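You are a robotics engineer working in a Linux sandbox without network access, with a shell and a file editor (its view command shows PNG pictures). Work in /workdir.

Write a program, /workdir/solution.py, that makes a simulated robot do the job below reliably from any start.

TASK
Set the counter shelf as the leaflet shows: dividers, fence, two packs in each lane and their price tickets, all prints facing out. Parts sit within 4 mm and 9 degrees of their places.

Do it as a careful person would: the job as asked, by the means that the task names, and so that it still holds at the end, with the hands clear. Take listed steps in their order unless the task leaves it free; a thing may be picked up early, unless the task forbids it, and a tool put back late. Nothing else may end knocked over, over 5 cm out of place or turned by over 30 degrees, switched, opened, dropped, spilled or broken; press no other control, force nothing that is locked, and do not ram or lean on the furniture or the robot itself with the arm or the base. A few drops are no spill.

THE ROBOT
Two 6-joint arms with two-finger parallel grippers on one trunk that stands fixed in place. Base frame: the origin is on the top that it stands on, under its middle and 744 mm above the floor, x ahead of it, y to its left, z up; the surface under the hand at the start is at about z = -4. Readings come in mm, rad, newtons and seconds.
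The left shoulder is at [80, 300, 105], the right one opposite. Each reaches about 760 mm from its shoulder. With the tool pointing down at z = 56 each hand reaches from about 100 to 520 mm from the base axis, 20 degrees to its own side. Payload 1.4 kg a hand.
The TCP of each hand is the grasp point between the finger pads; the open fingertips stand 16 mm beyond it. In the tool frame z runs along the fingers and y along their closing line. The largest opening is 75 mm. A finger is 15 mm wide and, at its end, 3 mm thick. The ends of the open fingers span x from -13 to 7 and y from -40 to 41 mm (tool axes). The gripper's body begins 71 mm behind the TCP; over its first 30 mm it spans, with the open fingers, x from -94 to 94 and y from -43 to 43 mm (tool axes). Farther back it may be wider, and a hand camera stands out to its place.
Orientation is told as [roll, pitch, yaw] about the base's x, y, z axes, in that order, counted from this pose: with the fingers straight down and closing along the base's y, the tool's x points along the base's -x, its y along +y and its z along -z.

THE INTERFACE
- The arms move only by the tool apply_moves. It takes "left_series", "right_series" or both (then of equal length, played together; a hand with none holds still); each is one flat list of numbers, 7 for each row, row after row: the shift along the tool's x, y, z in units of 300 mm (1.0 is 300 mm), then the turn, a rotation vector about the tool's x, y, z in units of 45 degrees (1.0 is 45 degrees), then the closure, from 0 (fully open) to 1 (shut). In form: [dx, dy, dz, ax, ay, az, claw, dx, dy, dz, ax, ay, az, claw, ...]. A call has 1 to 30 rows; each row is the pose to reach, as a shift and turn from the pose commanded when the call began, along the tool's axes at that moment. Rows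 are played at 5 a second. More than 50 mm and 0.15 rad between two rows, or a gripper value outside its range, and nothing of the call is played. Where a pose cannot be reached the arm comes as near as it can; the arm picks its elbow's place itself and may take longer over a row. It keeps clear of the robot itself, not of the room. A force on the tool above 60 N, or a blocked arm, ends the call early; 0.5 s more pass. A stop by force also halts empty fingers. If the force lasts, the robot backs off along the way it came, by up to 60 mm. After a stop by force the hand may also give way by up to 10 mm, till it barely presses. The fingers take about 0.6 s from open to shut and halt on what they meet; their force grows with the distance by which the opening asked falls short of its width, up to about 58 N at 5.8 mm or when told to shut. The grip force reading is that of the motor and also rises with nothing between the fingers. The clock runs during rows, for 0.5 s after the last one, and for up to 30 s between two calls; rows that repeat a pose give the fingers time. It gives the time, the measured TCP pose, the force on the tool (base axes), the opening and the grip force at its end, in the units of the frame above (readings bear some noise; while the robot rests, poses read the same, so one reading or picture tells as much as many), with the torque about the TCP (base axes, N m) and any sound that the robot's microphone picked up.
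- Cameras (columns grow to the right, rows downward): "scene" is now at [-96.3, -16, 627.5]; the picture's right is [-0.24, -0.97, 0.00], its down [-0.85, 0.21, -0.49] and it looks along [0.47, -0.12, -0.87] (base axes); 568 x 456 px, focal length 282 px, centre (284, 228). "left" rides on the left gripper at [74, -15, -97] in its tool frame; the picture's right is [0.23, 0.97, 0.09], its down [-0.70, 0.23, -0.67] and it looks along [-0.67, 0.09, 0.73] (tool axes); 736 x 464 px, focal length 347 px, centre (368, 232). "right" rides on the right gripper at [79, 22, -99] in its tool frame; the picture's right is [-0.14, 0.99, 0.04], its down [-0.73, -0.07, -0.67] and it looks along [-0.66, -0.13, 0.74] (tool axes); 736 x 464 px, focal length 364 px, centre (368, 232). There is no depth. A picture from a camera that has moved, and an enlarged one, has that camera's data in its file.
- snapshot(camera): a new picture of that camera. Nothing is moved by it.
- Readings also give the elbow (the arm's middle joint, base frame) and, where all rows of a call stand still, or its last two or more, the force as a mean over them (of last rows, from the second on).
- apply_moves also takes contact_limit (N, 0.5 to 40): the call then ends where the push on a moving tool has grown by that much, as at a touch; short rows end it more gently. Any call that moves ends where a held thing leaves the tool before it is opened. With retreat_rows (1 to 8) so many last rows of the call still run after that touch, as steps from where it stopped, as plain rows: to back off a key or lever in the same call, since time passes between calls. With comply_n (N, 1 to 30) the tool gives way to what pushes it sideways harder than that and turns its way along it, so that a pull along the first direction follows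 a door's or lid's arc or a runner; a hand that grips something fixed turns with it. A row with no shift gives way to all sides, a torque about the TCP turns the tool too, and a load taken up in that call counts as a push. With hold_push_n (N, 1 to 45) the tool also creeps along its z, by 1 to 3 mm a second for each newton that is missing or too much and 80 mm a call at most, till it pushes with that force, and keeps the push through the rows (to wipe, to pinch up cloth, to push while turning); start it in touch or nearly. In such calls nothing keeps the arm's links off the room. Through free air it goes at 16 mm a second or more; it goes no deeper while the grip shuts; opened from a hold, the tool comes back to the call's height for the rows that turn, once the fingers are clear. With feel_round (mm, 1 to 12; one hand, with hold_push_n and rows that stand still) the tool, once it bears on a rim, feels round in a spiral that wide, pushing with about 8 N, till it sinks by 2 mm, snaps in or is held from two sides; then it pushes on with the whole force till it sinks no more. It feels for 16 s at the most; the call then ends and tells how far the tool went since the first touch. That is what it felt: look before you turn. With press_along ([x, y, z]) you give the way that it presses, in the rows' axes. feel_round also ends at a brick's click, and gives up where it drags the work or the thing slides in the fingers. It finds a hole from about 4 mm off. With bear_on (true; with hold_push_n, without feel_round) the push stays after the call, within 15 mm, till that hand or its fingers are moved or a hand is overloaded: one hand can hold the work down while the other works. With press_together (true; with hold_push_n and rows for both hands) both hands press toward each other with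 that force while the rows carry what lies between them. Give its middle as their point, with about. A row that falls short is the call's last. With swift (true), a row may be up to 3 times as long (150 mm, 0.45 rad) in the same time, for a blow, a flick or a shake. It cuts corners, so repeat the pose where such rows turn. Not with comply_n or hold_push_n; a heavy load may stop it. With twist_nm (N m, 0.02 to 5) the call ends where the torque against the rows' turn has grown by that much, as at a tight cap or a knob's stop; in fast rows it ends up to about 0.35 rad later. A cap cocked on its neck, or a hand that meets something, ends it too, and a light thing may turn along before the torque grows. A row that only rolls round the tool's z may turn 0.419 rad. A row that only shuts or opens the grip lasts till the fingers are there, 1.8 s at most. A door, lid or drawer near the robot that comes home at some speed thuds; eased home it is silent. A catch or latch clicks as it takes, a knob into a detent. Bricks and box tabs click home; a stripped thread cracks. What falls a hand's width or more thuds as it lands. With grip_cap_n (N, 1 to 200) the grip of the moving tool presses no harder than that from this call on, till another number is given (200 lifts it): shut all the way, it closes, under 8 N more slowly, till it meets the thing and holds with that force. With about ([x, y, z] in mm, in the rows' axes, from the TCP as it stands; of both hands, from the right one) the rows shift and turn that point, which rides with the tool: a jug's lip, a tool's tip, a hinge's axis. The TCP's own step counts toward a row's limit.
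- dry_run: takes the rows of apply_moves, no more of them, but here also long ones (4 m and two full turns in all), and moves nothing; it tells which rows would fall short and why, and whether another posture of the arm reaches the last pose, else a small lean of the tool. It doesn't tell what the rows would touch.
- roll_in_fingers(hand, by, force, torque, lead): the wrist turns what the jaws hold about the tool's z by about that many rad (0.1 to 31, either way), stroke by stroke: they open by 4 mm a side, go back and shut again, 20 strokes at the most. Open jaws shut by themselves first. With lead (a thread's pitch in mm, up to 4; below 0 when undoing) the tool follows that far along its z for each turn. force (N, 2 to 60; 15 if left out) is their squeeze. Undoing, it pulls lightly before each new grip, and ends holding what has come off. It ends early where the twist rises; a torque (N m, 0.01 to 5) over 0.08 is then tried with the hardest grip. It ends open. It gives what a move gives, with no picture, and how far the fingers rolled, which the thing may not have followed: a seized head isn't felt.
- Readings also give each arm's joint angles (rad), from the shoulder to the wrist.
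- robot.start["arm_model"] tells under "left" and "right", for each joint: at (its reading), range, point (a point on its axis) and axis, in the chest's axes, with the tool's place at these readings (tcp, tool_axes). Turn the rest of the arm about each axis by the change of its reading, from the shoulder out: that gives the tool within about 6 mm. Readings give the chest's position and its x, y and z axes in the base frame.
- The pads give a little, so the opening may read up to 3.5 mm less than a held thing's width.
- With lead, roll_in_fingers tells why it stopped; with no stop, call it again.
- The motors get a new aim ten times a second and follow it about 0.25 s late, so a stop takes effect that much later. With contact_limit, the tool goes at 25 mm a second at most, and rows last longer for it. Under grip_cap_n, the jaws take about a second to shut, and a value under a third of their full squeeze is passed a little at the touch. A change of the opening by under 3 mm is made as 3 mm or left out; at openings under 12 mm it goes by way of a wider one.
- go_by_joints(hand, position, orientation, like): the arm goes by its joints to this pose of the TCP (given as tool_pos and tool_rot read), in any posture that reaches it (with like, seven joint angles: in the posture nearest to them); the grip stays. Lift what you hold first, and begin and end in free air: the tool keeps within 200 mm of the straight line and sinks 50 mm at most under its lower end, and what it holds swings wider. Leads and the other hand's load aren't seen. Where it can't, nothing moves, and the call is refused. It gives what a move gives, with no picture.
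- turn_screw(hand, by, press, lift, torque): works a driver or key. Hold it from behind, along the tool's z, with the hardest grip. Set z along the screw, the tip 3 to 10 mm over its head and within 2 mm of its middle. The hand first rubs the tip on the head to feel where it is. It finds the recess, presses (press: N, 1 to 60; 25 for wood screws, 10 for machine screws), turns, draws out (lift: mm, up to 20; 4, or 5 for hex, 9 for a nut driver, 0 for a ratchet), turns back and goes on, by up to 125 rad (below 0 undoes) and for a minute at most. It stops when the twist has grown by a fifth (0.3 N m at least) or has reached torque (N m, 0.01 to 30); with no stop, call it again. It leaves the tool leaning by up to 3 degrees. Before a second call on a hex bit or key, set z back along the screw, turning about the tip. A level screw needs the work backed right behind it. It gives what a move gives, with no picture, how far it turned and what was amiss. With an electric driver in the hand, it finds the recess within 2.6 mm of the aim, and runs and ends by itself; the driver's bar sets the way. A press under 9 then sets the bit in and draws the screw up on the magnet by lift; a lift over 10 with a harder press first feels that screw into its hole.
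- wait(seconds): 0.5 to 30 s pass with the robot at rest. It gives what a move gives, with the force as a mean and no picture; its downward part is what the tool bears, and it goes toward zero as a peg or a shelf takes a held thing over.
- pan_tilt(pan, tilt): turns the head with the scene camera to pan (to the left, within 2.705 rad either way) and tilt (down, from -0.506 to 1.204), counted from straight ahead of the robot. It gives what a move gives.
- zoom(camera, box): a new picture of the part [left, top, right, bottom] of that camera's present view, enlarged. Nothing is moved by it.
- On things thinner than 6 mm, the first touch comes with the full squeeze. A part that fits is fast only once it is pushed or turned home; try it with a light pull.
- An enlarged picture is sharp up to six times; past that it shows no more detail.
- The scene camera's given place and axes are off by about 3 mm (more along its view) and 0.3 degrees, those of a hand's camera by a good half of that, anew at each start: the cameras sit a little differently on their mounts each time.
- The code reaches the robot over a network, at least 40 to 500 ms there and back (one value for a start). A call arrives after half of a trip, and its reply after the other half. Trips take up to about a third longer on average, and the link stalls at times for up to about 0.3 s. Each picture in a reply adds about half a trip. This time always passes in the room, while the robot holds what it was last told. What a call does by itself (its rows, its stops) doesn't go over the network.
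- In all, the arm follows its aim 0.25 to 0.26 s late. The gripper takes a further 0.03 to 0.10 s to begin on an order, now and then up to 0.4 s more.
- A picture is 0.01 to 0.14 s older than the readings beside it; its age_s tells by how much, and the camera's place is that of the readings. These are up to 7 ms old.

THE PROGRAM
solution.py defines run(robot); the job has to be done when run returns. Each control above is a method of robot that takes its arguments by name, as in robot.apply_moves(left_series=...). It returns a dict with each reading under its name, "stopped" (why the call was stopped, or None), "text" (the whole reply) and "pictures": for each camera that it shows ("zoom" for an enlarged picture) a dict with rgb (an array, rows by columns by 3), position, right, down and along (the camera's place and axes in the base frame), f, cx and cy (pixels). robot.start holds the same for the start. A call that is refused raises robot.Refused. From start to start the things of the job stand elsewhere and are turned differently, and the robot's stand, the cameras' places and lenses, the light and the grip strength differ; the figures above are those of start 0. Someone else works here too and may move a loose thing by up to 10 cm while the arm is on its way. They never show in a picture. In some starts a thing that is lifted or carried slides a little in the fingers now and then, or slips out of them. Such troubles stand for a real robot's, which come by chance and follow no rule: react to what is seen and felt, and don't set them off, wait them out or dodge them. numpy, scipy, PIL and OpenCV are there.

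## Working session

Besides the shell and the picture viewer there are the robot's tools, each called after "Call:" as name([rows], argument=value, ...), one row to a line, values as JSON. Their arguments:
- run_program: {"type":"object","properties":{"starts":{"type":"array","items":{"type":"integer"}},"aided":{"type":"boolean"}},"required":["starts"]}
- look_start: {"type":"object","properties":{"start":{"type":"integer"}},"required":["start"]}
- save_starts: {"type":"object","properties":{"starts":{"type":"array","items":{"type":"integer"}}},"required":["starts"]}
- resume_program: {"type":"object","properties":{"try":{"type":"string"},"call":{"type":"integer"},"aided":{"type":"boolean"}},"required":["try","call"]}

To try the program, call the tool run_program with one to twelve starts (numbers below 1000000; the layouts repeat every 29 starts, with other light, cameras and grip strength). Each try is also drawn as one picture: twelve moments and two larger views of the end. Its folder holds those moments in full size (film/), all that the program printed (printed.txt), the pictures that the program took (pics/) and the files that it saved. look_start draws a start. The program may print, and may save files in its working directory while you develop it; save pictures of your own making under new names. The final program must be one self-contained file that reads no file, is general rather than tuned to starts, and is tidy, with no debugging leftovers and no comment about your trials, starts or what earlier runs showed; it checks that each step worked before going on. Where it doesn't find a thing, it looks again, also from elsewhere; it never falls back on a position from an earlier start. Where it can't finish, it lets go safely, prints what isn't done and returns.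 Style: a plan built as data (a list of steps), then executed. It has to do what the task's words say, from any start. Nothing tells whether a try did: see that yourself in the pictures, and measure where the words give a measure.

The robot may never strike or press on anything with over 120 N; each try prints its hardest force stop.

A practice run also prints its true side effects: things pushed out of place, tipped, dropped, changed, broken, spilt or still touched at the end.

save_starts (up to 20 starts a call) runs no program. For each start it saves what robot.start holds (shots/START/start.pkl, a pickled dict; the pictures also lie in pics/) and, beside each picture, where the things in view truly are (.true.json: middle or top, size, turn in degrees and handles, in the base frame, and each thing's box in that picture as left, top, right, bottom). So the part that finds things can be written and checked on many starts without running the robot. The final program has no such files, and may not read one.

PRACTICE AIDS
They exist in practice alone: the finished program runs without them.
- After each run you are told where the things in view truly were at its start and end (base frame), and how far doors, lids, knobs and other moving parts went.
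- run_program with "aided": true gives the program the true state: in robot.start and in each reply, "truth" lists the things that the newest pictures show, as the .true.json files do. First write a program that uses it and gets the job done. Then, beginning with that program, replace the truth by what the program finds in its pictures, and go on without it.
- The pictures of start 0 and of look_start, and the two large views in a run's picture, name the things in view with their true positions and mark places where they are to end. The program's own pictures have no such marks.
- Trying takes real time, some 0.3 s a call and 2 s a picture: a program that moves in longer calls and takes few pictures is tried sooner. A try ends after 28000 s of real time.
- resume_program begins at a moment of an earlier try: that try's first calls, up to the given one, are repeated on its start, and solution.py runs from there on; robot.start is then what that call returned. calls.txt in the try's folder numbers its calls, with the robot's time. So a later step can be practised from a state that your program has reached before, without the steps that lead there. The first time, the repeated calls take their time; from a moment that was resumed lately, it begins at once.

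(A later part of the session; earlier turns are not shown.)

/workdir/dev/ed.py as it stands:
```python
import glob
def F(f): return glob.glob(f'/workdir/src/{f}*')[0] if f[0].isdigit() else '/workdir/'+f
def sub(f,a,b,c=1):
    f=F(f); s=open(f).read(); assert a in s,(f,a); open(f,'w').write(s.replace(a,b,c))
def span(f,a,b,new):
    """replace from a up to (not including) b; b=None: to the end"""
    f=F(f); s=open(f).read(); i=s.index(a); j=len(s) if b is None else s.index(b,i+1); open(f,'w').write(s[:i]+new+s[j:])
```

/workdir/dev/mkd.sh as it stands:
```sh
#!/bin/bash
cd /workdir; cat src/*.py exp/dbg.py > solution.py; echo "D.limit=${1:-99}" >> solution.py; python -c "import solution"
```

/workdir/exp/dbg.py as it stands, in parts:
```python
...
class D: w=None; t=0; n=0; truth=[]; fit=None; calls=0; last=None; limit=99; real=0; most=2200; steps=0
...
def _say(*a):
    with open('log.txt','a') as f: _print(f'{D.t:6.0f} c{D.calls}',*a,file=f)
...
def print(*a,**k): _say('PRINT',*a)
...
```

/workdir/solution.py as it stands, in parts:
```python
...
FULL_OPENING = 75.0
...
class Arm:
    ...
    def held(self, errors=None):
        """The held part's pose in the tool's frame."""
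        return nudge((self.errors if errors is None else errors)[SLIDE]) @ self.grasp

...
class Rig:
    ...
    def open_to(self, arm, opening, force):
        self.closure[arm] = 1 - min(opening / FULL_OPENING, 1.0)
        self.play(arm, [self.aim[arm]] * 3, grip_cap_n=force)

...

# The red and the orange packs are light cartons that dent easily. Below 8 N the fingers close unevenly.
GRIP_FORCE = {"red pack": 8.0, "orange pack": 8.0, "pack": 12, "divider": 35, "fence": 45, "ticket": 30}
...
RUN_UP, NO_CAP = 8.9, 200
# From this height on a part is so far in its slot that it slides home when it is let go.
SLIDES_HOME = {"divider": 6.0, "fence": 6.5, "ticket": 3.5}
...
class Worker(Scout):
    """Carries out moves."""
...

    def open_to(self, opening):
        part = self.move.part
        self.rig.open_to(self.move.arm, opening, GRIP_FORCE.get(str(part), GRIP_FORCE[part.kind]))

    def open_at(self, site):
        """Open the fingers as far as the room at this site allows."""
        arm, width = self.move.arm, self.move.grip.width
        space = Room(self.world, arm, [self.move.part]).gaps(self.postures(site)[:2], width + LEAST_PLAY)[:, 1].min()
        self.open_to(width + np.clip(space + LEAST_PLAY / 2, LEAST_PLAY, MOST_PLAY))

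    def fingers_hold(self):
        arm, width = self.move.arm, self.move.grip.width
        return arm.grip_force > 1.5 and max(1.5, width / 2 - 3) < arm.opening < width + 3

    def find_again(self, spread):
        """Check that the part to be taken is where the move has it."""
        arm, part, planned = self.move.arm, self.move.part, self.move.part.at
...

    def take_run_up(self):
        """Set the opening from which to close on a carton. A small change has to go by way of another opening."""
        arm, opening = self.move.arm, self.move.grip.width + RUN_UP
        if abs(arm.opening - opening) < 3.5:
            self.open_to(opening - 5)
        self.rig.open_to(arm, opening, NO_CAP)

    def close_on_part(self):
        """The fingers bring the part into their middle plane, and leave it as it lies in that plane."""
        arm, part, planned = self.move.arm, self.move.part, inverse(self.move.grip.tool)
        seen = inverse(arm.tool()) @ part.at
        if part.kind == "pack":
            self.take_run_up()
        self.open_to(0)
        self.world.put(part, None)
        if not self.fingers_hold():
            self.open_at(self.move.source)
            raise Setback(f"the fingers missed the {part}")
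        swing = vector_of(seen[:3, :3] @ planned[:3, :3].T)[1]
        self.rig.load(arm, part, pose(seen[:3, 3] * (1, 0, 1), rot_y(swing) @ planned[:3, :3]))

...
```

```bash
cd /workdir && cat dev/gq.py; for r in 046 047 048 049 050 051 052 053; do echo "== $(ls -d runs/${r}_*)"; head -c 1800 runs/${r}_*/printed.txt; done
```

```text
import glob,json,sys,collections,numpy as np
N=collections.defaultdict(list); cr=[]
for f in sorted(glob.glob(f'/workdir/runs/{sys.argv[1]}_*/grips.txt')):
    for l in open(f):
        p,W,out=json.loads(l)
        for k,o in enumerate(out): N[o[0]].append(o[1:])
        if out[-1][-1]: cr.append(f"{f.split('start')[1].split('/')[0]}{p[0]} {out[-1][0]}#{len(out)} g{out[-1][1]} d{W-out[-2][2] if len(out)>1 else 0:.1f} max{max([o[3] for o in out[:-1]]+[0])}")
for n,v in sorted(N.items()):
    v=np.array(v,float); ok=v[:,4]==0
    print(n,len(v),'cracks',int((~ok).sum()),'force',np.percentile(v[ok,2],[0,5,25,50,75,95,100]).round(1),'t',np.median(v[:,3]))
print('; '.join(sorted(cr,key=lambda s:s.split()[1])))
V=np.array([o for n,v in N.items() if n in sys.argv[2] for o in v],float)
for g in np.arange(1,19,.75):
    s=(V[:,0]>=g)&(V[:,0]<g+.75); ok=s&(V[:,4]==0)
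    if ok.sum()>4: print(g,s.sum(),int(V[s,4].sum()),np.percentile(V[ok,2],[10,50,90]).round(1),V[ok,2].mean().round(1),end=' | ')
== runs/046_start110
55.0@8.2:54.5/0.4(2.1) 0.0@8.2:45.5/8.8!(2.0) == runs/047_start110
56.0@8.2:57.4/0.0(2.1) 52.5@200:52.5/0.1(1.5) 56.5@200:56.4/0.1(1.4) 
52.0@200:52.5/0.1(1.2) 56.0@200:56.4/0.0(1.2) 
51.5@200:51.8/2.3(1.4) 55.5@200:55.8/0.0(1.2) 
51.0@200:51.5/3.7(1.3) 55.0@200:55.4/0.0(1.2) 
50.5@200:50.2/9.4(1.1) 54.5@200:55.1/0.0(1.2) 
50.0@200:49.5/9.9(1.0) 54.0@200:53.5/0.0(1.6) 
49.5@200:49.5/10.0(1.0) 53.5@200:53.5/0.1(1.5) 
49.0@200:49.2/10.1(1.2) 53.0@200:53.5/0.2(1.2) 
48.5@200:49.5/6.9(1.4) 52.5@200:52.5/0.1(1.2) 
48.0@200:49.2/9.3(1.4) 52.0@200:52.1/0.0(1.3) 
47.5@200:47.2/0.0!(1.1) == runs/048_start110

free 53.2 200: 50.2 50.2 50.2 50.2 50.2 50.2 50.2 50.2 50.2 50.2 
free 54.5 200: 50.2 50.2 50.2 50.2 50.2 50.2 50.2 50.2 50.2 50.2 
free 56 200: 50.2 50.2 50.2 50.2 50.2 50.2 50.2 50.2 50.2 50.2 
free 70 200: 50.2 50.2 50.2 50.2 50.2 50.2 50.2 50.2 50.2 50.2 
free 56 8.2: 50.2 49.2 50.2 50.5 50.5 51.5 49.8 49.8 50.2 50.2 
free 66 8.2: 51.8 51.5 50.5 51.5 51.5 49.2 51.5 51.5 50.8 50.8 
57.4/0.0 51.2/4.9 50.2/9.0 50.8/3.4 50.2/9.6 50.2/9.5 50.5/0.1! == runs/049_start82
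60.4/0.0 
 0.5 -60 8.2: 56.6>54.7/6.9 55.9>54.7/11.3 55.9>54.7/11.5 55.9>54.7/10.5 55.9>54.7/10.4 55.9>54.7/10.9 55.9>54.7/10.3 55.9>54.7/10.9 
 1.5 -60 8.2: 56.6>54.7/10.8 56.6>54.7/10.1 56.6>54.7/10.5 56.6>54.7/6.5 56.6>54.7/10.9 56.6>54.7/5.7 56.6>54.7/10.5 56.6>54.7/11.3 
 2.5 -60 8.2: 57.8>54.7/10.8 57.8>54.7/10.5 57.8>54.7/11.1 57.8>54.7/10.4 57.8>54.7/10.6 57.8>54.7/11.1 57.8>54.7/10.3 57.8>54.7/10.9 
 3.5 -60 8.2: 58.5>54.7/9.7 58.5>54.7/10.4 58.5>54.7/10.7 58.5>54.7/10.9 58.5>54.7/9.7 58.5>54.7/10.4 58.5>54.7/10.2 58.5>54.7/10.4 
 4.5 -60 8.2: 59.7>54.7/10.2 59.7>54.7/6.4 59.7>54.7/5.4 59.7>54.7/10.8 59.7>54.7/6.5 59.7>54.7/5.7 59.7>54.7/11.0 59.7>54.7/10.2 
 1.5 -60 4: 56.6>54.7/5.7 56.6>54.7/5.4 57.0>54.7/5.6 56.6>54.7/5.3 57.0>54.7/5.8 57.0>54.7/5.6 56.6>54.7/6.1 56.6>54.7/5.4 
 1.5 -60 1: 57.0>54.7/5.0 56.6>54.7/4.7 56.6>54.7/4.8 56.6>54.7/5.8 56.6>54.7/5.8 56.6>54.7/5.4 56.6>54.7/6.0 56.6>54.7/5.2 
 0.5 -60 1: 55.9>54.7/4.8 55.9>54.7/5.8 55.9>54.7/5.1 55.9>54.7/5.2 55.9>54.7/4.8 55.9>54.7/5.4 55.9>54.7/5.4 55.9>54.7/5.4 
 2.5 -60 1: 57.8>54.7/5.2 57.8>54.7/5.5 57.8>54.7/5.3 57.8>54.7/4.9 57.8>54.7/4.9 57.8>54.7/5.0 57.8>54.7/5.6 57.8>54.7/4.6 
 2.2 -1 200: 57.8>55.1/1.0 58.1>55.1/0.3 58.1>55.1/0.0 58.1>55.1/0.1 58.1>55.1/0.1 58.1>55.1/0.1 58.1>55.1/0.0 58.1>55.1/0.1 
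 1.7 -1.5 200: 57.0>54.7/4.0 57.0>54.7/5.7 57.0>54.7/4.8 57.0>54.7/4.9 57.0>54.7/4.9 57.0>54.7/4.8 57.0>54.7/4.7 57.0>54.7/4.9 
 1.7 -1.5 8.2: 57.0>54.7/4.9 57.0>54.7/5.1 57.0>54.7/5.5 57.0>54.7/5.1 57.0>54.0/49.3 57.8>54.0/48.4 57.8>54.0/47.8 57.8>54.0/48.3 == runs/050_start110
57.4/0.0 
 1.5 -60 1: 53.5> 45.2/0.1! == runs/051_start110
60.4/0.0 
 2 -60 8.2: 54.5> 51.2/4.6 50.5/9.3 49.8/9.5 50.2/8.6 49.5/10.3 49.8/4.8 
 3 -60 8.2: 54.8> 49.8/5.3 48.8/10.5 49.2/7.3 48.8/10.2 48.8/10.4 48.8/7.7 
 1 -60 8.2: 52.8> 48.8/9.0 48.8/8.8 48.2/10.1 48.5/7.2 48.5/9.5 44.2/0.1! == runs/052_start110
60.4/0.0 56.4/0.0 
 52.2: 56.4>52.5/0.3 55.4>52.5/0.1 55.4>52.5/0.0 
 51.8: 55.4>51.8/2.0 54.8>51.8/1.6 54.8>52.1/0.8 55.1>52.1/1.0 55.1>52.1/0.1 55.4>52.1/0.0 55.4>52.1/0.0 55.4>52.1/0.2 
 51.5: 55.4>51.8/1.9 54.8>51.2/0.0! == runs/053_start110

 right 4 70.0: 2.2 42.2/0.1, Traceback (most recent call last):
  File "<frozen runpy>", line 203, in _run_module_as_main
  File "<frozen runpy>", line 88, in _run_code
  File "solution.py", line 10, in run
    for k,cap in enumerate((4,7.9,8.0,12)): trace('right',70,cap,9,.01*(-1)**k)
                                            ~~~~~^^^^^^^^^^^^^^^^^^^^^^^^^^^^^^
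  File "solution.py", line 7, in trace
    print(f"{r['time']-t:.1f} {r[h+'_gripper_width']}/{r[h+'_grasp_force']}"+'!'*('heard: crack' in r['text']),end=', ')
             ~^^^^^^^^
KeyError: 'time'
```

```bash
cd /workdir && for d in runs/055_start{66,80,110}; do echo == $d; cut -c1-900 $d/grips.txt | head -3; done; ls exp
```

```text
== runs/055_start66
["red pack", 48.0, [["C", 18.0, 46.8, 5.8, 2.0, false], ["C", 13.8, 45.8, 6.4, 1.8, false], ["C", 7.4, 45.4, 6.6, 1.5, false], ["C", 16.1, 44.6, 6.7, 1.9, false], ["C", 11.9, 44.2, 6.9, 1.9, true]]]
["orange pack", 48.0, [["C", 11.2, 47.2, 5.2, 1.6, false], ["F", 16.1, 46.6, 5.1, 2.6, false], ["C", 12.6, 46.6, 5.2, 1.8, false], ["F", 6.7, 45.7, 5.5, 1.8, false], ["C", 11.3, 45.1, 5.8, 1.8, false], ["C", 17.2, 44.5, 6.2, 2.0, true]]]
["orange pack", 48.0, [["G", 11.5, 44.4, 5.9, 3.1, true]]]
== runs/055_start80
["red pack", 49.2, [["C", 10.6, 46.9, 6.1, 1.9, false], ["C", 15.1, 46.9, 5.7, 1.9, false], ["C", 6.6, 46.9, 5.9, 1.3, false], ["C", 12.7, 46.9, 5.0, 1.9, false], ["C", 8.9, 46.2, 7.1, 1.7, false], ["C", 8.4, 45.4, 7.3, 1.7, false], ["C", 11.8, 44.9, 7.3, 1.9, true]]]
["orange pack", 49.2, [["C", 9.6, 48.1, 6.3, 1.5, false], ["C", 7.9, 46.9, 7.4, 1.3, false], ["F", 7.0, 46.9, 6.5, 2.1, false], ["C", 7.3, 47.1, 6.0, 1.5, false], ["C", 14.6, 46.6, 7.2, 1.9, false], ["F", 8.1, 45.6, 8.0, 2.1, false], ["C", 9.7, 44.7, 8.3, 1.6, true]]]
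["red pack", 49.2, [["C", 17.4, 47.8, 8.1, 2.0, false], ["G", 10.4, 47.8, 6.7, 3.1, false], ["F", 6.6, 47.9, 6.1, 1.7, false], ["F", 15.7, 47.9, 5.4, 2.5, false], ["C", 10.7, 46.9, 7.9, 1.8, false], ["G", 8.1, 46.2, 8.2, 2.7, false], ["G", 13.8, 45.1, 5.4, 3.7, true]]]
== runs/055_start110
["red pack", 37.4, [["C", 9.5, 36.3, 7.2, 1.6, false], ["C", 17.0, 35.3, 7.8, 2.1, false], ["F", 12.2, 35.6, 6.4, 2.0, false], ["C", 15.4, 35.6, 5.5, 2.0, false], ["C", 6.7, 35.0, 8.1, 1.5, false], ["F", 14.4, 34.6, 8.0, 2.2, false], ["F", 9.9, 34.0, 8.4, 2.0, true]]]
["orange pack", 51.3, [["C", 15.7, 50.5, 6.9, 1.9, false], ["F", 9.9, 50.5, 6.7, 2.2, false], ["G", 11.7, 49.5, 7.5, 3.4, false], ["C", 10.0, 49.5, 6.5, 1.7, false], ["F", 14.5, 49.2, 7.2, 2.2, false], ["G", 15.3, 48.2, 7.7, 3.6, false], ["C", 9.6, 47.5, 7.9, 1.6, true]]]
["red pack", 51.3, [["C", 14.7, 50.2, 7.5, 2.0, false], ["C", 15.5, 50.2, 6.7, 2.0, false], ["C", 7.9, 49.5, 8.1, 1.4, false], ["C", 15.4, 49.8, 6.4, 1.8, false], ["C", 16.5, 49.2, 8.4, 2.0, false], ["C", 10.9, 48.8, 8.9, 1.7, false], ["C", 14.1, 48.8, 8.6, 2.0, false], ["C", 16.0, 48.2, 8.6, 1.8, false], ["C", 7.7, 48.2, 8.7, 1.4, false], ["C", 13.8, 47.9, 9.2, 1.8, false], ["C", 13.0, 48.2, 7.1, 1.8, false], ["C", 13.5, 47.5, 9.0, 2.0, true]]]
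base.py
dbg.py
e1.py
e2.py
e20.py
e21.py
e3.py
e30.py
e31.py
e32.py
e33.py
e34.py
e35.py
e36.py
e4.py
e5.py
e6.py
g0.py
```

```bash
cd /workdir && python3 dev/gq.py 054 ABCDEF; echo; python3 dev/gq.py 055 C; echo; tail -12 runs/054_start110/solution.py runs/055_start110/solution.py 2>/dev/null| cut -c1-400; ls runs/054_start110 | grep -v "^f0"; tail -5 exp/e35.py
```

```text
A 223 cracks 11 force [ 4.7  6.   8.7  9.6 10.2 11.2 12.1] t 1.2
B 267 cracks 7 force [ 4.5  6.2  8.3  9.3 10.  11.1 11.9] t 1.4
C 217 cracks 1 force [ 4.3  5.5  6.2  7.1  9.5 10.5 11.7] t 1.6
D 48 cracks 4 force [ 4.2  5.1  5.9  7.1  8.4  9.8 10.3] t 1.4
E 49 cracks 5 force [ 2.5  2.7  5.8  6.4  7.8 16.4 20.4] t 1.4
63o A#15 g1.9 d3.8 max9.8; 58r A#16 g2.1 d1.8 max10.7; 110r A#17 g4.7 d3.4 max9.6; 87o A#20 g2.2 d4.0 max11.6; 52r A#22 g2.0 d3.4 max9.7; 66o A#3 g2.0 d2.6 max5.5; 63r A#42 g3.9 d2.8 max11.2; 66r A#6 g2.2 d3.2 max7.1; 80r A#7 g4.1 d4.0 max7.7; 80o A#7 g4.6 d3.5 max8.1; 52o A#8 g2.0 d3.0 max8.6; 87r B#15 g5.4 d3.7 max10.5; 87o B#16 g5.0 d4.0 max9.6; 51r B#2 g5.6 d1.2 max9.7; 49o B#25 g5.7 d3.1 max9.8; 58r B#3 g5.4 d1.1 max10.5; 110r B#5 g5.1 d3.1 max8.1; 58o B#5 g5.1 d1.1 max10.8; 61r C#7 g9.2 d3.7 max6.8; 32r D#4 g6.3 d2.6 max15.1; 63r D#4 g5.9 d4.1 max14.7; 66o D#6 g6.4 d3.2 max6.3; 110o D#9 g6.3 d3.4 max8.0; 58o E#20 g5.8 d3.4 max16.6; 49r E#3 g6.4 d1.9 max8.6; 52r E#4 g5.6 d1.7 max8.0; 87r E#4 g6.4 d1.5 max8.2; 61o E#5 g6.1 d2.8 max8.7
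1.75 104 7 [ 8.5  9.7 11. ] 9.6 | 2.5 29 0 [7.9 9.  9.8] 9.0 | 3.25 24 1 [ 5.4  7.2 11. ] 8.1 | 4.0 51 3 [ 6.2  9.9 11. ] 9.0 | 4.75 157 5 [ 8.2  9.6 10.9] 9.4 | 5.5 197 6 [ 5.8  8.2 10.5] 8.3 | 6.25 25 5 [5.1 6.2 9.3] 6.8 | 8.5 154 1 [ 5.7  7.2 10.1] 7.8 | 9.25 61 0 [5.9 6.6 9.7] 7.3 | 
C 311 cracks 17 force [ 4.8  5.5  6.4  8.4  9.6 10.8 11.9] t 1.8
F 74 cracks 2 force [ 5.1  5.5  6.8  8.2  9.9 10.8 12. ] t 2.2
G 23 cracks 7 force [ 6.2  6.6  7.4  8.2  9.  10.2 10.3] t 3.4
52r C#10 g6.7 d3.4 max9.9; 110r C#12 g13.5 d3.1 max9.2; 87o C#12 g15.8 d3.2 max10.5; 52o C#21 g16.1 d3.0 max11.0; 87o C#23 g16.5 d4.2 max9.0; 110o C#30 g13.2 d3.4 max11.2; 58r C#31 g6.9 d3.4 max12.0; 49r C#35 g11.2 d4.3 max9.8; 66r C#5 g11.9 d3.4 max6.7; 66o C#6 g17.2 d2.9 max5.8; 110o C#7 g9.6 d3.1 max7.7; 80r C#7 g11.8 d3.8 max7.3; 80o C#7 g9.7 d3.6 max8.0; 52o C#8 g13.6 d3.0 max8.4; 61r C#8 g10.2 d3.4 max6.9; 58r C#9 g14.0 d3.1 max10.3; 87r C#9 g9.3 d2.6 max9.4; 58o F#10 g12.7 d1.5 max10.9; 110r F#7 g9.9 d2.8 max8.1; 66o G#1 g11.5 d0.0 max0; 52r G#11 g14.1 d2.4 max10.2; 58o G#18 g11.0 d3.7 max10.5; 87r G#4 g9.8 d2.3 max10.1; 49r G#5 g13.7 d1.6 max8.1; 80r G#7 g13.8 d3.0 max8.2; 61o G#9 g14.6 d1.3 max8.3
6.25 18 2 [ 5.4  7.3 10.1] 7.5 | 7.0 17 0 [ 6.4  8.7 10.4] 8.4 | 7.75 30 0 [ 7.4  9.4 10.4] 9.1 | 8.5 27 0 [5.8 6.8 8.8] 7.2 | 9.25 16 3 [ 5.6  6.  11.1] 7.6 | 10.0 20 1 [ 6.   9.4 10.4] 8.7 | 10.75 16 1 [ 5.3  8.9 10.2] 8.1 | 11.5 22 2 [6.  7.  9.7] 7.6 | 12.25 20 0 [ 5.2  6.8 10. ] 7.3 | 13.0 23 3 [ 6.2  9.8 10.5] 8.9 | 13.75 12 1 [5.8 8.7 9.5] 8.2 | 14.5 31 0 [5.8 7.4 9.8] 7.7 | 15.25 22 1 [ 5.6  8.  10.9] 8.2 | 16.0 25 2 [ 6.5  9.3 11. ] 9.0 | 16.75 11 1 [ 7.8  8.9 10.4] 9.1 | 
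calls.txt
film
film.png
grips.txt
log.txt
pics
printed.txt
replies.pkl
solution.py
start.pkl
truth.txt
        if D.crack: break
    _act(w,arm,[W+12]*2,14)
    _say('TRY',w.move.part,round(W,1),play,cap,len(rows(W,play)),' '.join(out))
    raise Setback('test')
Worker.close_on_part=close_on_part
```

```bash
cd /workdir && for r in 054 055; do tail -n 6 runs/${r}_start110/solution.py | cut -c1-500; done; python3 - <<'E'
import glob,json
for f in sorted(glob.glob('runs/054_*/grips.txt')):
    for l in open(f):
        p,W,out=json.loads(l)
        if any(o[0] in 'DE' for o in out): print(f[14:17],p[0],W,' '.join(f"{o[0]}{W-o[2]:.1f}/{o[3]}"+'!'*o[5] for o in out[:22]))
E
```

```text
            if move: w.take(move)
        except Setback as s: _say('PRINT',s); w.back_off()
    D.truth=[]; robot.pan_tilt(pan=2.6,tilt=-.5)
def _way(g,cap,pre=200): return lambda W:[([W+g],pre),([0],cap)]
WAYS={'A':_way(3,8.2,8.2),'B':_way(5.5,8.0),'C':_way(9,8.0),'D':_way(6,6.5),'E':_way(6,3)}
D.sets=[list('ABC'),list('ABC'),list('BDE')]; D.reps=14
    def f(W):
        w=way(W); return [([w[0][0][0]+3.5],200)]*int(abs(w[0][0][0]-D.w.move.arm.opening)<3.3)+w
    return f
WAYS={'C':lambda W:[([W+_g()],200),([0],8.0)],'F':lambda W:_ramp(W,4),'G':lambda W:_ramp(W,2)}
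D.sets=[list('CCC'),list('CCF'),list('CFG')]; D.reps=16
def _judge(robot): pass
110 o 51.3 D1.1/7.2 B1.8/7.0 E2.1/7.1 D2.1/6.5 B3.1/7.6 E2.8/6.1 E2.8/6.4 B3.4/8.0 D3.4/7.9!
32/ r 53.1 D0.9/7.1 B1.2/7.2 E2.6/15.1 D7.3/17.5!
49/ r 51.8 D1.9/8.1 B1.9/8.6 E5.0/0.1!
51/ r 49.5 E1.8/6.5 B2.1/11.1 D1.6/6.9 B2.0/9.2 E1.6/7.1 D1.6/6.0 E2.4/19.1 D2.3/6.6 B2.3/5.7 E2.3/5.8 D2.4/7.2 B2.7/10.7 D2.3/5.1 E2.9/6.9 B3.1/9.3 E3.1/5.0 B3.5/9.3 D3.5/9.3 D3.1/6.7 B3.6/11.3 E3.1/6.6 D3.1/6.0
52/ r 37.4 D0.9/7.5 B1.7/8.0 E1.7/6.2 E5.9/0.5!
58/ o 48.5 B1.5/8.5 E2.4/16.6 D3.4/9.3 E2.7/3.0 D3.1/4.6 B3.7/10.3 D3.4/7.5 B3.7/10.3 E3.4/8.0 E3.4/6.9 B3.7/9.7 D3.4/6.6 D3.7/10.3 E3.4/7.1 B3.7/9.2 E3.4/6.3 B3.7/9.8 D3.4/7.1 D3.4/5.7 E6.6/16.6!
61/ o 53.2 E2.5/5.0 D2.5/5.5 B2.8/7.4 B2.8/8.7 E4.6/13.7!
63/ r 51.0 B1.5/8.3 E2.8/14.7 D4.1/9.2 D7.8/19.5!
66/ o 48.0 D1.1/5.2 B1.9/6.1 E2.6/5.2 B3.2/6.3 E3.2/5.6 D4.6/7.4!
80/ r 49.2 E1.9/11.8 B2.8/8.3 D3.0/8.0 E2.8/6.7 D2.6/5.8 B3.5/8.3 E3.3/6.9 D3.1/6.1 B3.6/9.1 D3.6/8.9 B3.8/8.3 E4.0/9.1 D5.8/9.0 E5.0/2.8 B5.8/9.5 E5.8/8.9 B6.9/4.5 D6.9/5.6 E9.4/13.6 D10.3/7.1 B10.4/10.6 E9.8/2.7
87/ r 49.1 D1.5/8.2 E1.3/6.4 B1.5/7.9 E5.1/13.9!
```

```bash
cd /workdir && for r in 047 049 052; do echo "== $r"; cat runs/${r}_*/solution.py | cut -c1-260; done; head -3 runs/052_*/calls.txt; wc -l runs/052_*/calls.txt; tail -3 runs/052_*/calls.txt
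```

```text
== 047
def run(robot):
    T=[robot.start.get('time',0)]
    def act(os,cap,**k):
        rows=[x for o in os for x in (0,0,0,0,0,0,float(1-min(max(o,0),75)/75))]
        r=robot.apply_moves(**{HAND+'_series':rows},grip_cap_n=cap,**k); c='crack' in r['text'].split('heard')[-1] and 'heard' in r['text']
        print(f"{os[-1]:.1f}@{cap}:{r[HAND+'_gripper_width']}/{r[HAND+'_grasp_force']}"+'!'*c+f"({r['time']-T[0]:.1f})",end=' '); T[0]=r['time']
        if c: raise StopIteration
        return r[HAND+'_gripper_width'],r[HAND+'_grasp_force']
    try: test(act)
    except StopIteration: pass
HAND='left'
def test(act):
    act([56]*3,8.2)
    for k in range(20):
        o=52.5-.5*k
        act([o]*3,200); act([o+4]*3,200); print()
== 049
import numpy as np
def run(robot):
    def act(os,cap,show=True,hand=None,**k):
        hand=hand or HAND
        rows=[x for o in os for x in (0,0,0,0,0,0,float(1-min(max(o,0),75)/75))]
        r=robot.apply_moves(**{hand+'_series':rows},grip_cap_n=cap,**k); c='crack' in r['text'].split('heard')[-1] and 'heard' in r['text']
        if show or c: print(f"{r[hand+'_gripper_width']}"+f"/{r[hand+'_grasp_force']}"*(hand==HAND)+'!'*c,end=' ')
        if c: raise StopIteration
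        return r[hand+'_gripper_width'],r[hand+'_grasp_force']
    try: test(act)
    except StopIteration: pass
    robot.pan_tilt(pan=2.6,tilt=-.5)
HAND='left'
def test(act):
    W=55.6
    act([60]*3,200)
    for hi,lo,cap in ((.5,-60,8.2),(1.5,-60,8.2),(2.5,-60,8.2),(3.5,-60,8.2),(4.5,-60,8.2),(1.5,-60,4),(1.5,-60,1),(.5,-60,1),(2.5,-60,1),(2.2,-1,200),(1.7,-1.5,200),(1.7,-1.5,8.2)):
        print('\n',hi,lo,cap,end=': ')
        for k in range(8):
            act([W+9],200,False); print(act([W+hi],200,False)[0],end='>'); act([W+lo]*3,cap)
== 052
import numpy as np
def run(robot):
    def act(os,cap,show=True,hand=None,**k):
        hand=hand or HAND
        rows=[x for o in os for x in (0,0,0,0,0,0,float(1-min(max(o,0),75)/75))]
        r=robot.apply_moves(**{hand+'_series':rows},grip_cap_n=cap,**k); c='crack' in r['text'].split('heard')[-1] and 'heard' in r['text']
        if show or c: print(f"{r[hand+'_gripper_width']}"+f"/{r[hand+'_grasp_force']}"*(hand==HAND)+'!'*c,end=' ')
        if c: raise StopIteration
        return r[hand+'_gripper_width'],r[hand+'_grasp_force']
    try: test(act)
    except StopIteration: pass
    robot.pan_tilt(pan=2.6,tilt=-.5)
HAND='left'
def test(act):
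    act([60]*3,8.2); act([56],200)
    for lo,n in ((52.2,3),(51.8,8),(51.5,15),(51.2,15),(50.9,15),(50.6,15),(50.3,15)):
        print('\n',lo,end=': ')
        for k in range(n):
            o=act([lo+3.3],200,False)[0]; print(o,end='>'); act([lo],200)
1 0.9 s go_by_joints
2 5.7 s apply_moves
3 6.7 s go_by_joints
1434 runs/052_start110/calls.txt
1432 1283.8 s apply_moves
1433 1285.2 s apply_moves
1434 1288.3 s pan_tilt
```

```bash
cd /workdir && cp -r src dev/old/src_057 && tail -12 exp/dbg.py && python3 - <<'E'
import sys; sys.path.insert(0,'dev')
from ed import *
span('75','# The red and the orange packs are light','# From this height on','''GRIP_FORCE, NO_CAP = {"pack": 12, "divider": 35, "fence": 45, "ticket": 30}, 200
# Light cartons dent at a few newtons, and a cap on the grip is passed at the touch. They are pinched with this force.
LIGHT_CARTONS, PINCH = ("red pack", "orange pack"), 3.5
''')
span('75','    def open_to(self, opening):','    def open_at','''    def open_to(self, opening):
        part = self.move.part
        self.rig.open_to(self.move.arm, opening, NO_CAP if str(part) in LIGHT_CARTONS else GRIP_FORCE[part.kind])

    def shut(self):
        """Grip the part. On a light carton, try narrower and narrower openings till it is just held."""
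        arm, width = self.move.arm, self.move.grip.width
        if str(self.move.part) not in LIGHT_CARTONS:
            return self.open_to(0)
        opening = width + 0.3
        while arm.grip_force < PINCH - 0.8 and opening > width - 4:
            opening -= (PINCH - arm.grip_force) / 6
            self.open_to(opening + 5)  # the fingers can't make a small step
            self.open_to(opening)

''')
span('75','    def take_run_up','    def close_on_part','')
sub('75','''        if part.kind == "pack":
            self.take_run_up()
        self.open_to(0)
''','''        self.shut()
''')
sub('75','''        part = self.move.part
        self.open_to(0)
        if self.fingers_hold():''','''        part = self.move.part
        self.shut()
        if self.fingers_hold():''')
E
cat > exp/e40.py <<'E'

_bp=build_plan
def build_plan(lanes): return [s for s in _bp(lanes) if s.kind=='pack' and s.colour in('red','orange')]
_shut=Worker.shut
def shut(w):
    _shut(w); arm=w.move.arm; o=(1-w.rig.closure[arm])*FULL_OPENING
    step=[3.6,5,8,14][D.steps%4]; _say('REPEAT',step)
    for k in range(5): w.open_to(o+step); w.open_to(o)
Worker.shut=shut
def _judge(robot): D.truth=[]; robot.pan_tilt(pan=2.6,tilt=-.5)
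E
bash dev/mkd.sh; cat exp/e40.py >> solution.py; python3 -c "import solution"
```

```text
    if D.steps>=D.limit: raise _Stop
    D.steps+=1; r=_carry(worker,step,*a); _say('STEP',step.kind,step.colour,step.is_done(worker.world)); return r
_run=run
def run(robot):
    spy=_Spy(robot); pickle.dump(robot.start,open('start.pkl','wb'))
    try: _run(spy)
    except _Stop: pass
    except Exception: traceback.print_exc(file=__import__('sys').stdout,limit=-3); _say(traceback.format_exc())
    for a in D.w.rig.arms: _say(a.hand,a.errors[:20]*np.repeat([1000,1,1000,1,1000],[8,3,3,3,3]))
    _print('cpu',round(time.process_time()),'calls',D.calls)
    if D.truth:
        _judge(robot); robot.pan_tilt(pan=2.6,tilt=-.5)
```

Call:
run_program(starts=[114,116,118,66,80,109,110,58], aided=true)

```text
start 114: the program ran to its end; ended at 4680 s after 3667 calls; force stops 0; side effects: lane tape broken; lane tape broken; lane glue broken; the hand isn't clear of lane tape; picture: runs/058_start114/film.png
truly, at the start (base frame, mm): counter shelf middle [323.0, 97.0, 63.0], turned -100.0 degrees; shelf divider middle [271.0, 396.0, 26.0], turned -96.0 degrees; shelf divider middle [271.0, 374.0, 26.0], turned -94.0 degrees; shelf divider middle [252.0, 348.0, 26.0], turned -89.0 degrees; front fence middle [209.0, 138.0, 20.0], turned -94.0 degrees; tape pack middle [424.0, 487.0, 37.0], turned -142.0 degrees; tape pack middle [114.0, 129.0, 37.0], turned -142.0 degrees; red price ticket middle [260.0, -186.0, 20.0], turned -90.0 degrees; crayon box middle [156.0, -66.0, 45.0], turned 178.0 degrees; crayon box middle [156.0, -150.0, 45.0], turned 0.0 degrees; yellow price ticket middle [222.0, -167.0, 20.0], turned -86.0 degrees; chalk box middle [391.0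, 339.0, 41.0], turned 14.0 degrees; chalk box middle [478.0, 292.0, 41.0], turned -163.0 degrees; blue price ticket middle [266.0, -108.0, 20.0], turned -90.0 degrees; glue stick pack middle [398.0, -159.0, 43.0], turned -8.0 degrees; glue stick pack middle [418.0, -230.0, 43.0], turned 31.0 degrees
truly, at the end (base frame, mm): counter shelf middle [323.0, 97.0, 63.0], turned -100.0 degrees; front fence middle [209.0, 138.0, 20.0], turned -94.0 degrees; tape pack middle [112.0, 126.0, 37.0], turned -142.0 degrees; crayon box middle [156.0, -66.0, 45.0], turned 178.0 degrees; chalk box middle [478.0, 292.0, 41.0], turned -163.0 degrees; blue price ticket middle [266.0, -108.0, 20.0], turned -90.0 degrees; glue stick pack middle [378.0, -132.0, 43.0], turned -34.0 degrees; orange price ticket middle [217.0, -91.0, 20.0], turned -84.0 degrees
cpu 823 calls 3666

start 116: the program ran to its end; ended at 2322 s after 1602 calls; force stops 0; side effects: none; picture: runs/058_start116/film.png
truly, at the start (base frame, mm): counter shelf middle [297.0, -155.0, 56.0], turned 176.0 degrees; shelf divider middle [192.0, 202.0, 23.0], turned -93.0 degrees; shelf divider middle [203.0, 166.0, 23.0], turned -94.0 degrees; shelf divider middle [196.0, 133.0, 23.0], turned -89.0 degrees; front fence middle [140.0, -96.0, 17.0], turned -94.0 degrees; tape pack middle [251.0, -270.0, 33.0], turned 116.0 degrees; tape pack middle [66.0, 111.0, 33.0], turned 29.0 degrees; crayon box middle [-25.0, -228.0, 40.0], turned 33.0 degrees; crayon box middle [410.0, -415.0, 40.0], turned 101.0 degrees; yellow price ticket middle [147.0, -311.0, 17.0], turned -98.0 degrees; chalk box middle [231.0, 269.0, 36.0], turned -44.0 degrees; chalk box middle [66.0, -142.0, 36.0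], turned 41.0 degrees; glue stick pack middle [293.0, 123.0, 38.0], turned 116.0 degrees; glue stick pack middle [198.0, -506.0, 38.0], turned 161.0 degrees; orange price ticket middle [176.0, -322.0, 17.0], turned 86.0 degrees; tester sign middle [433.0, 383.0, 53.0], turned -94.0 degrees
truly, at the end (base frame, mm): counter shelf middle [297.0, -155.0, 56.0], turned 176.0 degrees; front fence middle [141.0, -96.0, 17.0], turned -94.0 degrees; tape pack middle [389.0, -202.0, 48.0], turned 176.0 degrees; tape pack middle [187.0, 1.0, 14.0], turned 88.0 degrees; red price ticket middle [170.0, -397.0, 17.0], turned -94.0 degrees; crayon box middle [-25.0, -228.0, 40.0], turned 33.0 degrees; crayon box middle [410.0, -415.0, 40.0], turned 101.0 degrees; yellow price ticket middle [147.0, -311.0, 17.0], turned -98.0 degrees; chalk box middle [66.0, -142.0, 36.0], turned 41.0 degrees; blue price ticket middle [125.0, -393.0, 17.0], turned 86.0 degrees; glue stick pack middle [201.0, -150.0, 53.0], turned 176.0 degrees; glue stick pack middle [198.0, -189.0, 53.0], turned 176.0 degrees; orange price ticket middle [176.0, -322.0, 17.0], turned 86.0 degrees
cpu 274 calls 1600

start 118: the program ran to its end; ended at 4423 s after 2590 calls; force stops 0; side effects: lane tape broken; lane glue broken; lane glue broken; picture: runs/058_start118/film.png
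truly, at the start (base frame, mm): counter shelf middle [367.0, -149.0, 52.0], turned 103.0 degrees; shelf divider middle [238.0, 159.0, 19.0], turned -79.0 degrees; shelf divider middle [229.0, 131.0, 19.0], turned -72.0 degrees; shelf divider middle [239.0, 82.0, 19.0], turned -79.0 degrees; front fence middle [246.0, -138.0, 14.0], turned -79.0 degrees; tape pack middle [405.0, -384.0, 29.0], turned -163.0 degrees; tape pack middle [293.0, 209.0, 29.0], turned -30.0 degrees; red price ticket middle [296.0, -363.0, 14.0], turned -79.0 degrees; crayon box middle [488.0, -96.0, 36.0], turned -179.0 degrees; crayon box middle [332.0, 301.0, 36.0], turned -20.0 degrees; yellow price ticket middle [339.0, -347.0, 14.0], turned 101.0 degrees; chalk box middle [218.0, -375.0, 32.0], turned 5.0 degrees; chalk box middle [231.0, 280.0, 32.0], turned 151.0 degrees; blue price ticket middle [355.0, -425.0, 14.0], turned 101.0 degrees; glue stick pack middle [492.0, -179.0, 34.0], turned -136.0 degrees; glue stick pack middle [225.0, -500.0, 34.0], turned -133.0 degrees
truly, at the end (base frame, mm): counter shelf middle [367.0, -149.0, 52.0], turned 103.0 degrees; shelf divider middle [238.0, 159.0, 19.0], turned -79.0 degrees; shelf divider middle [229.0, 131.0, 19.0], turned -72.0 degrees; shelf divider middle [239.0, 82.0, 19.0], turned -79.0 degrees; front fence middle [246.0, -138.0, 14.0], turned -79.0 degrees; tape pack middle [405.0, -384.0, 29.0], turned -164.0 degrees; tape pack middle [295.0, 208.0, 29.0], turned -31.0 degrees; red price ticket middle [296.0, -363.0, 14.0], turned -79.0 degrees; crayon box middle [488.0, -96.0, 36.0], turned -179.0 degrees; crayon box middle [332.0, 301.0, 36.0], turned -20.0 degrees; yellow price ticket middle [339.0, -347.0,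 14.0], turned 101.0 degrees; chalk box middle [218.0, -375.0, 32.0], turned 5.0 degrees; blue price ticket middle [355.0, -425.0, 14.0], turned 101.0 degrees; glue stick pack middle [491.0, -179.0, 34.0], turned -137.0 degrees; glue stick pack middle [225.0, -501.0, 34.0], turned -134.0 degrees; orange price ticket middle [322.0, -431.0, 14.0], turned -72.0 degrees
cpu 1174 calls 2589

start 66: the program ran to its end; ended at 4835 s after 5800 calls; force stops 0; side effects: lane tape broken; lane glue broken; lane glue broken; picture: runs/058_start66/film.png
truly, at the start (base frame, mm): counter shelf middle [343.0, 172.0, 52.0], turned -107.0 degrees; shelf divider middle [202.0, 457.0, 20.0], turned -85.0 degrees; shelf divider middle [215.0, 420.0, 20.0], turned -85.0 degrees; shelf divider middle [225.0, 373.0, 20.0], turned -77.0 degrees; front fence middle [205.0, 175.0, 14.0], turned -82.0 degrees; tape pack middle [437.0, -210.0, 29.0], turned -38.0 degrees; tape pack middle [433.0, 6.0, 29.0], turned 49.0 degrees; red price ticket middle [269.0, -62.0, 14.0], turned -83.0 degrees; crayon box middle [367.0, 517.0, 36.0], turned 19.0 degrees; crayon box middle [134.0, -148.0, 36.0], turned -140.0 degrees; yellow price ticket middle [236.0, -61.0, 14.0], turned -100.0 degrees; chalk box middle [295.0, 419.0, 33.0], turned -129.0 degrees; chalk box middle [227.0, 540.0, 33.0], turned 123.0 degrees; blue price ticket middle [222.0, -138.0, 14.0], turned 92.0 degrees; glue stick pack middle [74.0, 461.0, 35.0], turned -45.0 degrees; glue stick pack middle [142.0, -53.0, 35.0], turned -177.0 degrees
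truly, at the end (base frame, mm): counter shelf middle [343.0, 172.0, 52.0], turned -107.0 degrees; shelf divider middle [202.0, 457.0, 20.0], turned -85.0 degrees; shelf divider middle [215.0, 420.0, 20.0], turned -85.0 degrees; shelf divider middle [225.0, 373.0, 20.0], turned -77.0 degrees; front fence middle [205.0, 175.0, 14.0], turned -82.0 degrees; tape pack middle [101.0, 538.0, 9.0], turned 127.0 degrees; crayon box middle [367.0, 517.0, 36.0], turned 19.0 degrees; chalk box middle [295.0, 419.0, 33.0], turned -129.0 degrees; chalk box middle [227.0, 540.0, 33.0], turned 123.0 degrees; glue stick pack middle [33.0, 434.0, 10.0], turned -61.0 degrees; red swirl top middle [136.0, 656.0, 10.0], turned 80.0 degrees; green swirl top middle [121.0, 766.0, 10.0], turned -72.0 degrees; blue swirl top middle [239.0, 655.0, 10.0], turned 57.0 degrees; yellow swirl top middle [251.0, 773.0, 10.0], turned -90.0 degrees; orange swirl top middle [356.0, 652.0, 10.0], turned -155.0 degrees; tester sign middle [402.0, 684.0, 51.0], turned -85.0 degrees
cpu 763 calls 5799

start 80: the program ran to its end; ended at 4976 s after 2536 calls; force stops 0; side effects: lane tape broken; lane glue broken; picture: runs/058_start80/film.png
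truly, at the start (base frame, mm): counter shelf middle [293.0, 113.0, 56.0], turned -95.0 degrees; shelf divider middle [265.0, 386.0, 22.0], turned -99.0 degrees; shelf divider middle [257.0, 351.0, 22.0], turned -96.0 degrees; shelf divider middle [244.0, 312.0, 22.0], turned -90.0 degrees; front fence middle [192.0, 78.0, 17.0], turned -94.0 degrees; tape pack middle [496.0, 366.0, 32.0], turned 70.0 degrees; tape pack middle [233.0, 490.0, 32.0], turned 162.0 degrees; red price ticket middle [229.0, -136.0, 17.0], turned 86.0 degrees; crayon box middle [407.0, 275.0, 39.0], turned -147.0 degrees; crayon box middle [508.0, -256.0, 39.0], turned 96.0 degrees; yellow price ticket middle [197.0, -208.0, 17.0], turned 92.0 degrees; chalk box middle [386.0, -275.0, 36.0], turned -25.0 degrees; chalk box middle [70.0, -144.0, 36.0], turned 159.0 degrees; blue price ticket middle [175.0, -141.0, 17.0], turned 86.0 degrees; glue stick pack middle [408.0, 155.0, 38.0], turned -23.0 degrees; glue stick pack middle [414.0, 60.0, 38.0], turned 112.0 degrees
truly, at the end (base frame, mm): counter shelf middle [293.0, 113.0, 56.0], turned -95.0 degrees; front fence middle [192.0, 78.0, 17.0], turned -94.0 degrees; tape pack middle [232.0, 490.0, 32.0], turned 163.0 degrees; red price ticket middle [229.0, -136.0, 17.0], turned 86.0 degrees; crayon box middle [407.0, 275.0, 39.0], turned -147.0 degrees; glue stick pack middle [407.0, 154.0, 38.0], turned -23.0 degrees
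cpu 1220 calls 2535

start 109: the program ran to its end; ended at 5303 s after 2247 calls; force stops 0; side effects: lane tape broken; lane tape broken; lane glue broken; picture: runs/058_start109/film.png
truly, at the start (base frame, mm): counter shelf middle [293.0, 113.0, 56.0], turned -95.0 degrees; shelf divider middle [265.0, 386.0, 22.0], turned -99.0 degrees; shelf divider middle [257.0, 351.0, 22.0], turned -96.0 degrees; shelf divider middle [244.0, 312.0, 22.0], turned -90.0 degrees; front fence middle [192.0, 78.0, 17.0], turned -94.0 degrees; tape pack middle [496.0, 366.0, 32.0], turned 70.0 degrees; tape pack middle [233.0, 490.0, 32.0], turned 162.0 degrees; red price ticket middle [229.0, -136.0, 17.0], turned 86.0 degrees; crayon box middle [407.0, 275.0, 39.0], turned -147.0 degrees; crayon box middle [508.0, -256.0, 39.0], turned 96.0 degrees; yellow price ticket middle [197.0, -208.0, 17.0], turned 92.0 degrees; chalk box middle [386.0, -275.0, 36.0], turned -25.0 degrees; chalk box middle [70.0, -144.0, 36.0], turned 159.0 degrees; blue price ticket middle [175.0, -141.0, 17.0], turned 86.0 degrees; glue stick pack middle [408.0, 155.0, 38.0], turned -23.0 degrees; glue stick pack middle [414.0, 60.0, 38.0], turned 112.0 degrees
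truly, at the end (base frame, mm): counter shelf middle [293.0, 113.0, 56.0], turned -95.0 degrees; crayon box middle [407.0, 275.0, 39.0], turned -147.0 degrees; glue stick pack middle [407.0, 152.0, 38.0], turned -23.0 degrees; glue stick pack middle [438.0, 88.0, 38.0], turned -149.0 degrees
cpu 1094 calls 2246

start 110: the program ran to its end; ended at 4660 s after 2562 calls; force stops 0; side effects: lane tape broken; lane tape broken; lane glue broken; lane glue broken; picture: runs/058_start110/film.png
truly, at the start (base frame, mm): counter shelf middle [314.0, -103.0, 56.0], turned -83.0 degrees; shelf divider middle [273.0, 237.0, 21.0], turned -108.0 degrees; shelf divider middle [236.0, 203.0, 21.0], turned -95.0 degrees; shelf divider middle [255.0, 163.0, 21.0], turned -88.0 degrees; front fence middle [198.0, -56.0, 15.0], turned -96.0 degrees; tape pack middle [233.0, -474.0, 31.0], turned 171.0 degrees; tape pack middle [552.0, 246.0, 31.0], turned -144.0 degrees; crayon box middle [119.0, -24.0, 39.0], turned -112.0 degrees; crayon box middle [0.0, -161.0, 39.0], turned -141.0 degrees; yellow price ticket middle [211.0, -291.0, 15.0], turned -98.0 degrees; chalk box middle [442.0, -171.0, 35.0], turned -153.0 degrees; chalk box middle [357.0, -364.0, 35.0], turned 85.0 degrees; blue price ticket middle [179.0, -283.0, 15.0], turned -96.0 degrees; glue stick pack middle [365.0, 170.0, 37.0], turned -42.0 degrees; glue stick pack middle [441.0, 149.0, 37.0], turned 53.0 degrees; tester sign middle [506.0, 361.0, 52.0], turned -96.0 degrees
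truly, at the end (base frame, mm): counter shelf middle [316.0, -102.0, 56.0], turned -84.0 degrees; tape pack middle [230.0, -475.0, 31.0], turned 168.0 degrees; red price ticket middle [219.0, -368.0, 15.0], turned -96.0 degrees; yellow price ticket middle [211.0, -291.0, 15.0], turned -98.0 degrees; chalk box middle [442.0, -171.0, 35.0], turned -153.0 degrees; chalk box middle [357.0, -364.0, 35.0], turned 85.0 degrees; blue price ticket middle [179.0, -283.0, 15.0], turned -96.0 degrees; orange price ticket middle [192.0, -354.0, 15.0], turned -81.0 degrees
cpu 1152 calls 2561

start 58: the program ran to its end; ended at 4434 s after 2445 calls; force stops 0; side effects: lane tape broken; lane glue broken; lane glue broken; picture: runs/058_start58/film.png
truly, at the start (base frame, mm): counter shelf middle [297.0, -155.0, 56.0], turned 176.0 degrees; shelf divider middle [192.0, 202.0, 23.0], turned -93.0 degrees; shelf divider middle [203.0, 166.0, 23.0], turned -94.0 degrees; shelf divider middle [196.0, 133.0, 23.0], turned -89.0 degrees; front fence middle [140.0, -96.0, 17.0], turned -94.0 degrees; tape pack middle [251.0, -270.0, 33.0], turned 116.0 degrees; tape pack middle [66.0, 111.0, 33.0], turned 29.0 degrees; crayon box middle [-25.0, -228.0, 40.0], turned 33.0 degrees; crayon box middle [410.0, -415.0, 40.0], turned 101.0 degrees; yellow price ticket middle [147.0, -311.0, 17.0], turned -98.0 degrees; chalk box middle [231.0, 269.0, 36.0], turned -44.0 degrees; chalk box middle [66.0, -142.0, 36.0], turned 41.0 degrees; glue stick pack middle [293.0, 123.0, 38.0], turned 116.0 degrees; glue stick pack middle [198.0, -506.0, 38.0], turned 161.0 degrees; orange price ticket middle [176.0, -322.0, 17.0], turned 86.0 degrees; tester sign middle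 [433.0, 383.0, 53.0], turned -94.0 degrees
truly, at the end (base frame, mm): counter shelf middle [296.0, -125.0, 56.0], turned 177.0 degrees; tape pack middle [390.0, -170.0, 48.0], turned 178.0 degrees; crayon box middle [410.0, -415.0, 40.0], turned 101.0 degrees; glue stick pack middle [306.0, -460.0, 38.0], turned 92.0 degrees
cpu 1141 calls 2444
```

```bash
cd /workdir && cat > dev/pm.py <<'E'
import sys,glob
n=int(sys.argv[2])
for run in sorted(glob.glob('/workdir/runs/'+sys.argv[1])):
    print('==',run[14:]); out=[]; k=0
    for l in open(run+'/log.txt'):
        w=l.split()
        if len(w)<4: continue
        if w[2]=='MOVE':
            k+=1
            if k>n: break
            out.append('\n'+w[3][0]+':')
        elif w[2]=='open': out.append(f'{w[3]}>{w[4]}'+(f'/{w[5]}' if float(w[5])>.4 else ''))
        elif w[2]=='REPEAT': out.append('|')
        elif w[2]=='SOUND': out.append('!'+w[4])
        elif w[2]=='STOPPED': out.append('STOP')
        elif w[2]=='PRINT' and 'stopped' not in l: out.append('['+' '.join(w[4:])[:30]+']')
    print(' '.join(out))
E
python3 dev/pm.py '058_*' 2
```

```text
== 058_start109

r: 
r: 53.8>54.0 40.5>41.0 35.5>35.5/2.8 | 40.5>40.6 35.5>35.8/1.5 40.5>40.8 !crack 35.5>35.8 40.5>40.8 35.5>35.8 40.5>40.8 35.5>35.8 40.5>40.8 35.5>35.8 53.8>53.8 [the fingers missed the red pac]
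== 058_start110

r: 
r: 69.3>69.0 56.0>56.1 STOP !crack 51.0>50.8
== 058_start114

r: 72.8>75.0 59.5>60.0 54.5>54.9 59.0>59.1 54.0>54.1/1.7 58.7>58.1 53.7>53.8/3.1 | 58.7>58.7 53.7>54.1/2.0 58.7>59.1 53.7>52.4/5.5 58.7>58.3 53.7>53.6/1.5 58.7>58.5 53.7>53.8/0.5 58.7>58.7 53.7>53.8 72.8>72.8 [the fingers missed the red pac] 
r: 72.8>72.8 59.5>59.9 54.5>54.9 59.0>58.9 54.0>54.1/1.6 58.7>58.1 53.7>53.8/3.1 | 58.7>58.7 53.7>54.0/2.3 58.7>59.1 53.7>52.2/4.6 58.7>58.1 53.7>53.4/0.8 58.7>58.3 53.7>53.6/1.1 58.7>58.5 53.7>53.6/0.9 72.8>72.6 [the fingers missed the red pac]
== 058_start116

r: 53.6>54.1 40.3>40.0 STOP 35.3>35.4/3.0 
r: 66.8>66.9 53.5>54.1 48.5>49.0/1.1 53.1>53.1 48.1>48.5/2.8 | 53.1>53.6 48.1>47.6/10.6 53.1>52.7 48.1>48.3/3.4 53.1>53.4 48.1>47.6/10.7 53.1>52.7 48.1>48.3/4.1 53.1>53.4 48.1>47.6/10.4 66.8>66.7
== 058_start118

r: 
r: 55.7>55.9 52.6>52.9 47.6>46.2/4.3 | 52.6>52.1 47.6>47.5/1.9 52.6>52.4 47.6>47.5 52.6>52.4 47.6>47.5 52.6>52.7 47.6>47.5/0.5 52.6>52.7 47.6>47.5 55.7>55.6 [the fingers missed the red pac]
== 058_start58

r: [the shelf has been moved.] 
r: 55.5>56.0 53.2>53.1 48.2>48.3/2.7 | 53.2>53.4 48.2>47.4/9.9 53.2>53.4 48.2>48.6/1.4 53.2>53.8 48.2>47.4/9.0 53.2>53.4 48.2>48.6/0.7 53.2>53.4 48.2>48.6/0.9 55.5>55.7 [the fingers missed the red pac]
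== 058_start66

r: 
r: 53.0>53.0 39.7>40.0 34.7>33.6/5.8 | 39.7>39.6 34.7>34.7 39.7>39.7 34.7>34.7 39.7>39.7 34.7>34.7 39.7>39.7 34.7>34.7 39.7>39.7 34.7>34.7 53.0>52.7 [the fingers missed the red pac]
== 058_start80

r: 
r: 53.9>54.1 40.6>41.0 35.6>34.2/6.2 | 40.6>40.1 35.6>35.2 40.6>40.1 35.6>35.2 40.6>40.1 35.6>35.2 40.6>40.1 35.6>35.2 40.6>40.1 35.6>35.2 53.9>54.2 [the fingers missed the red pac]
```

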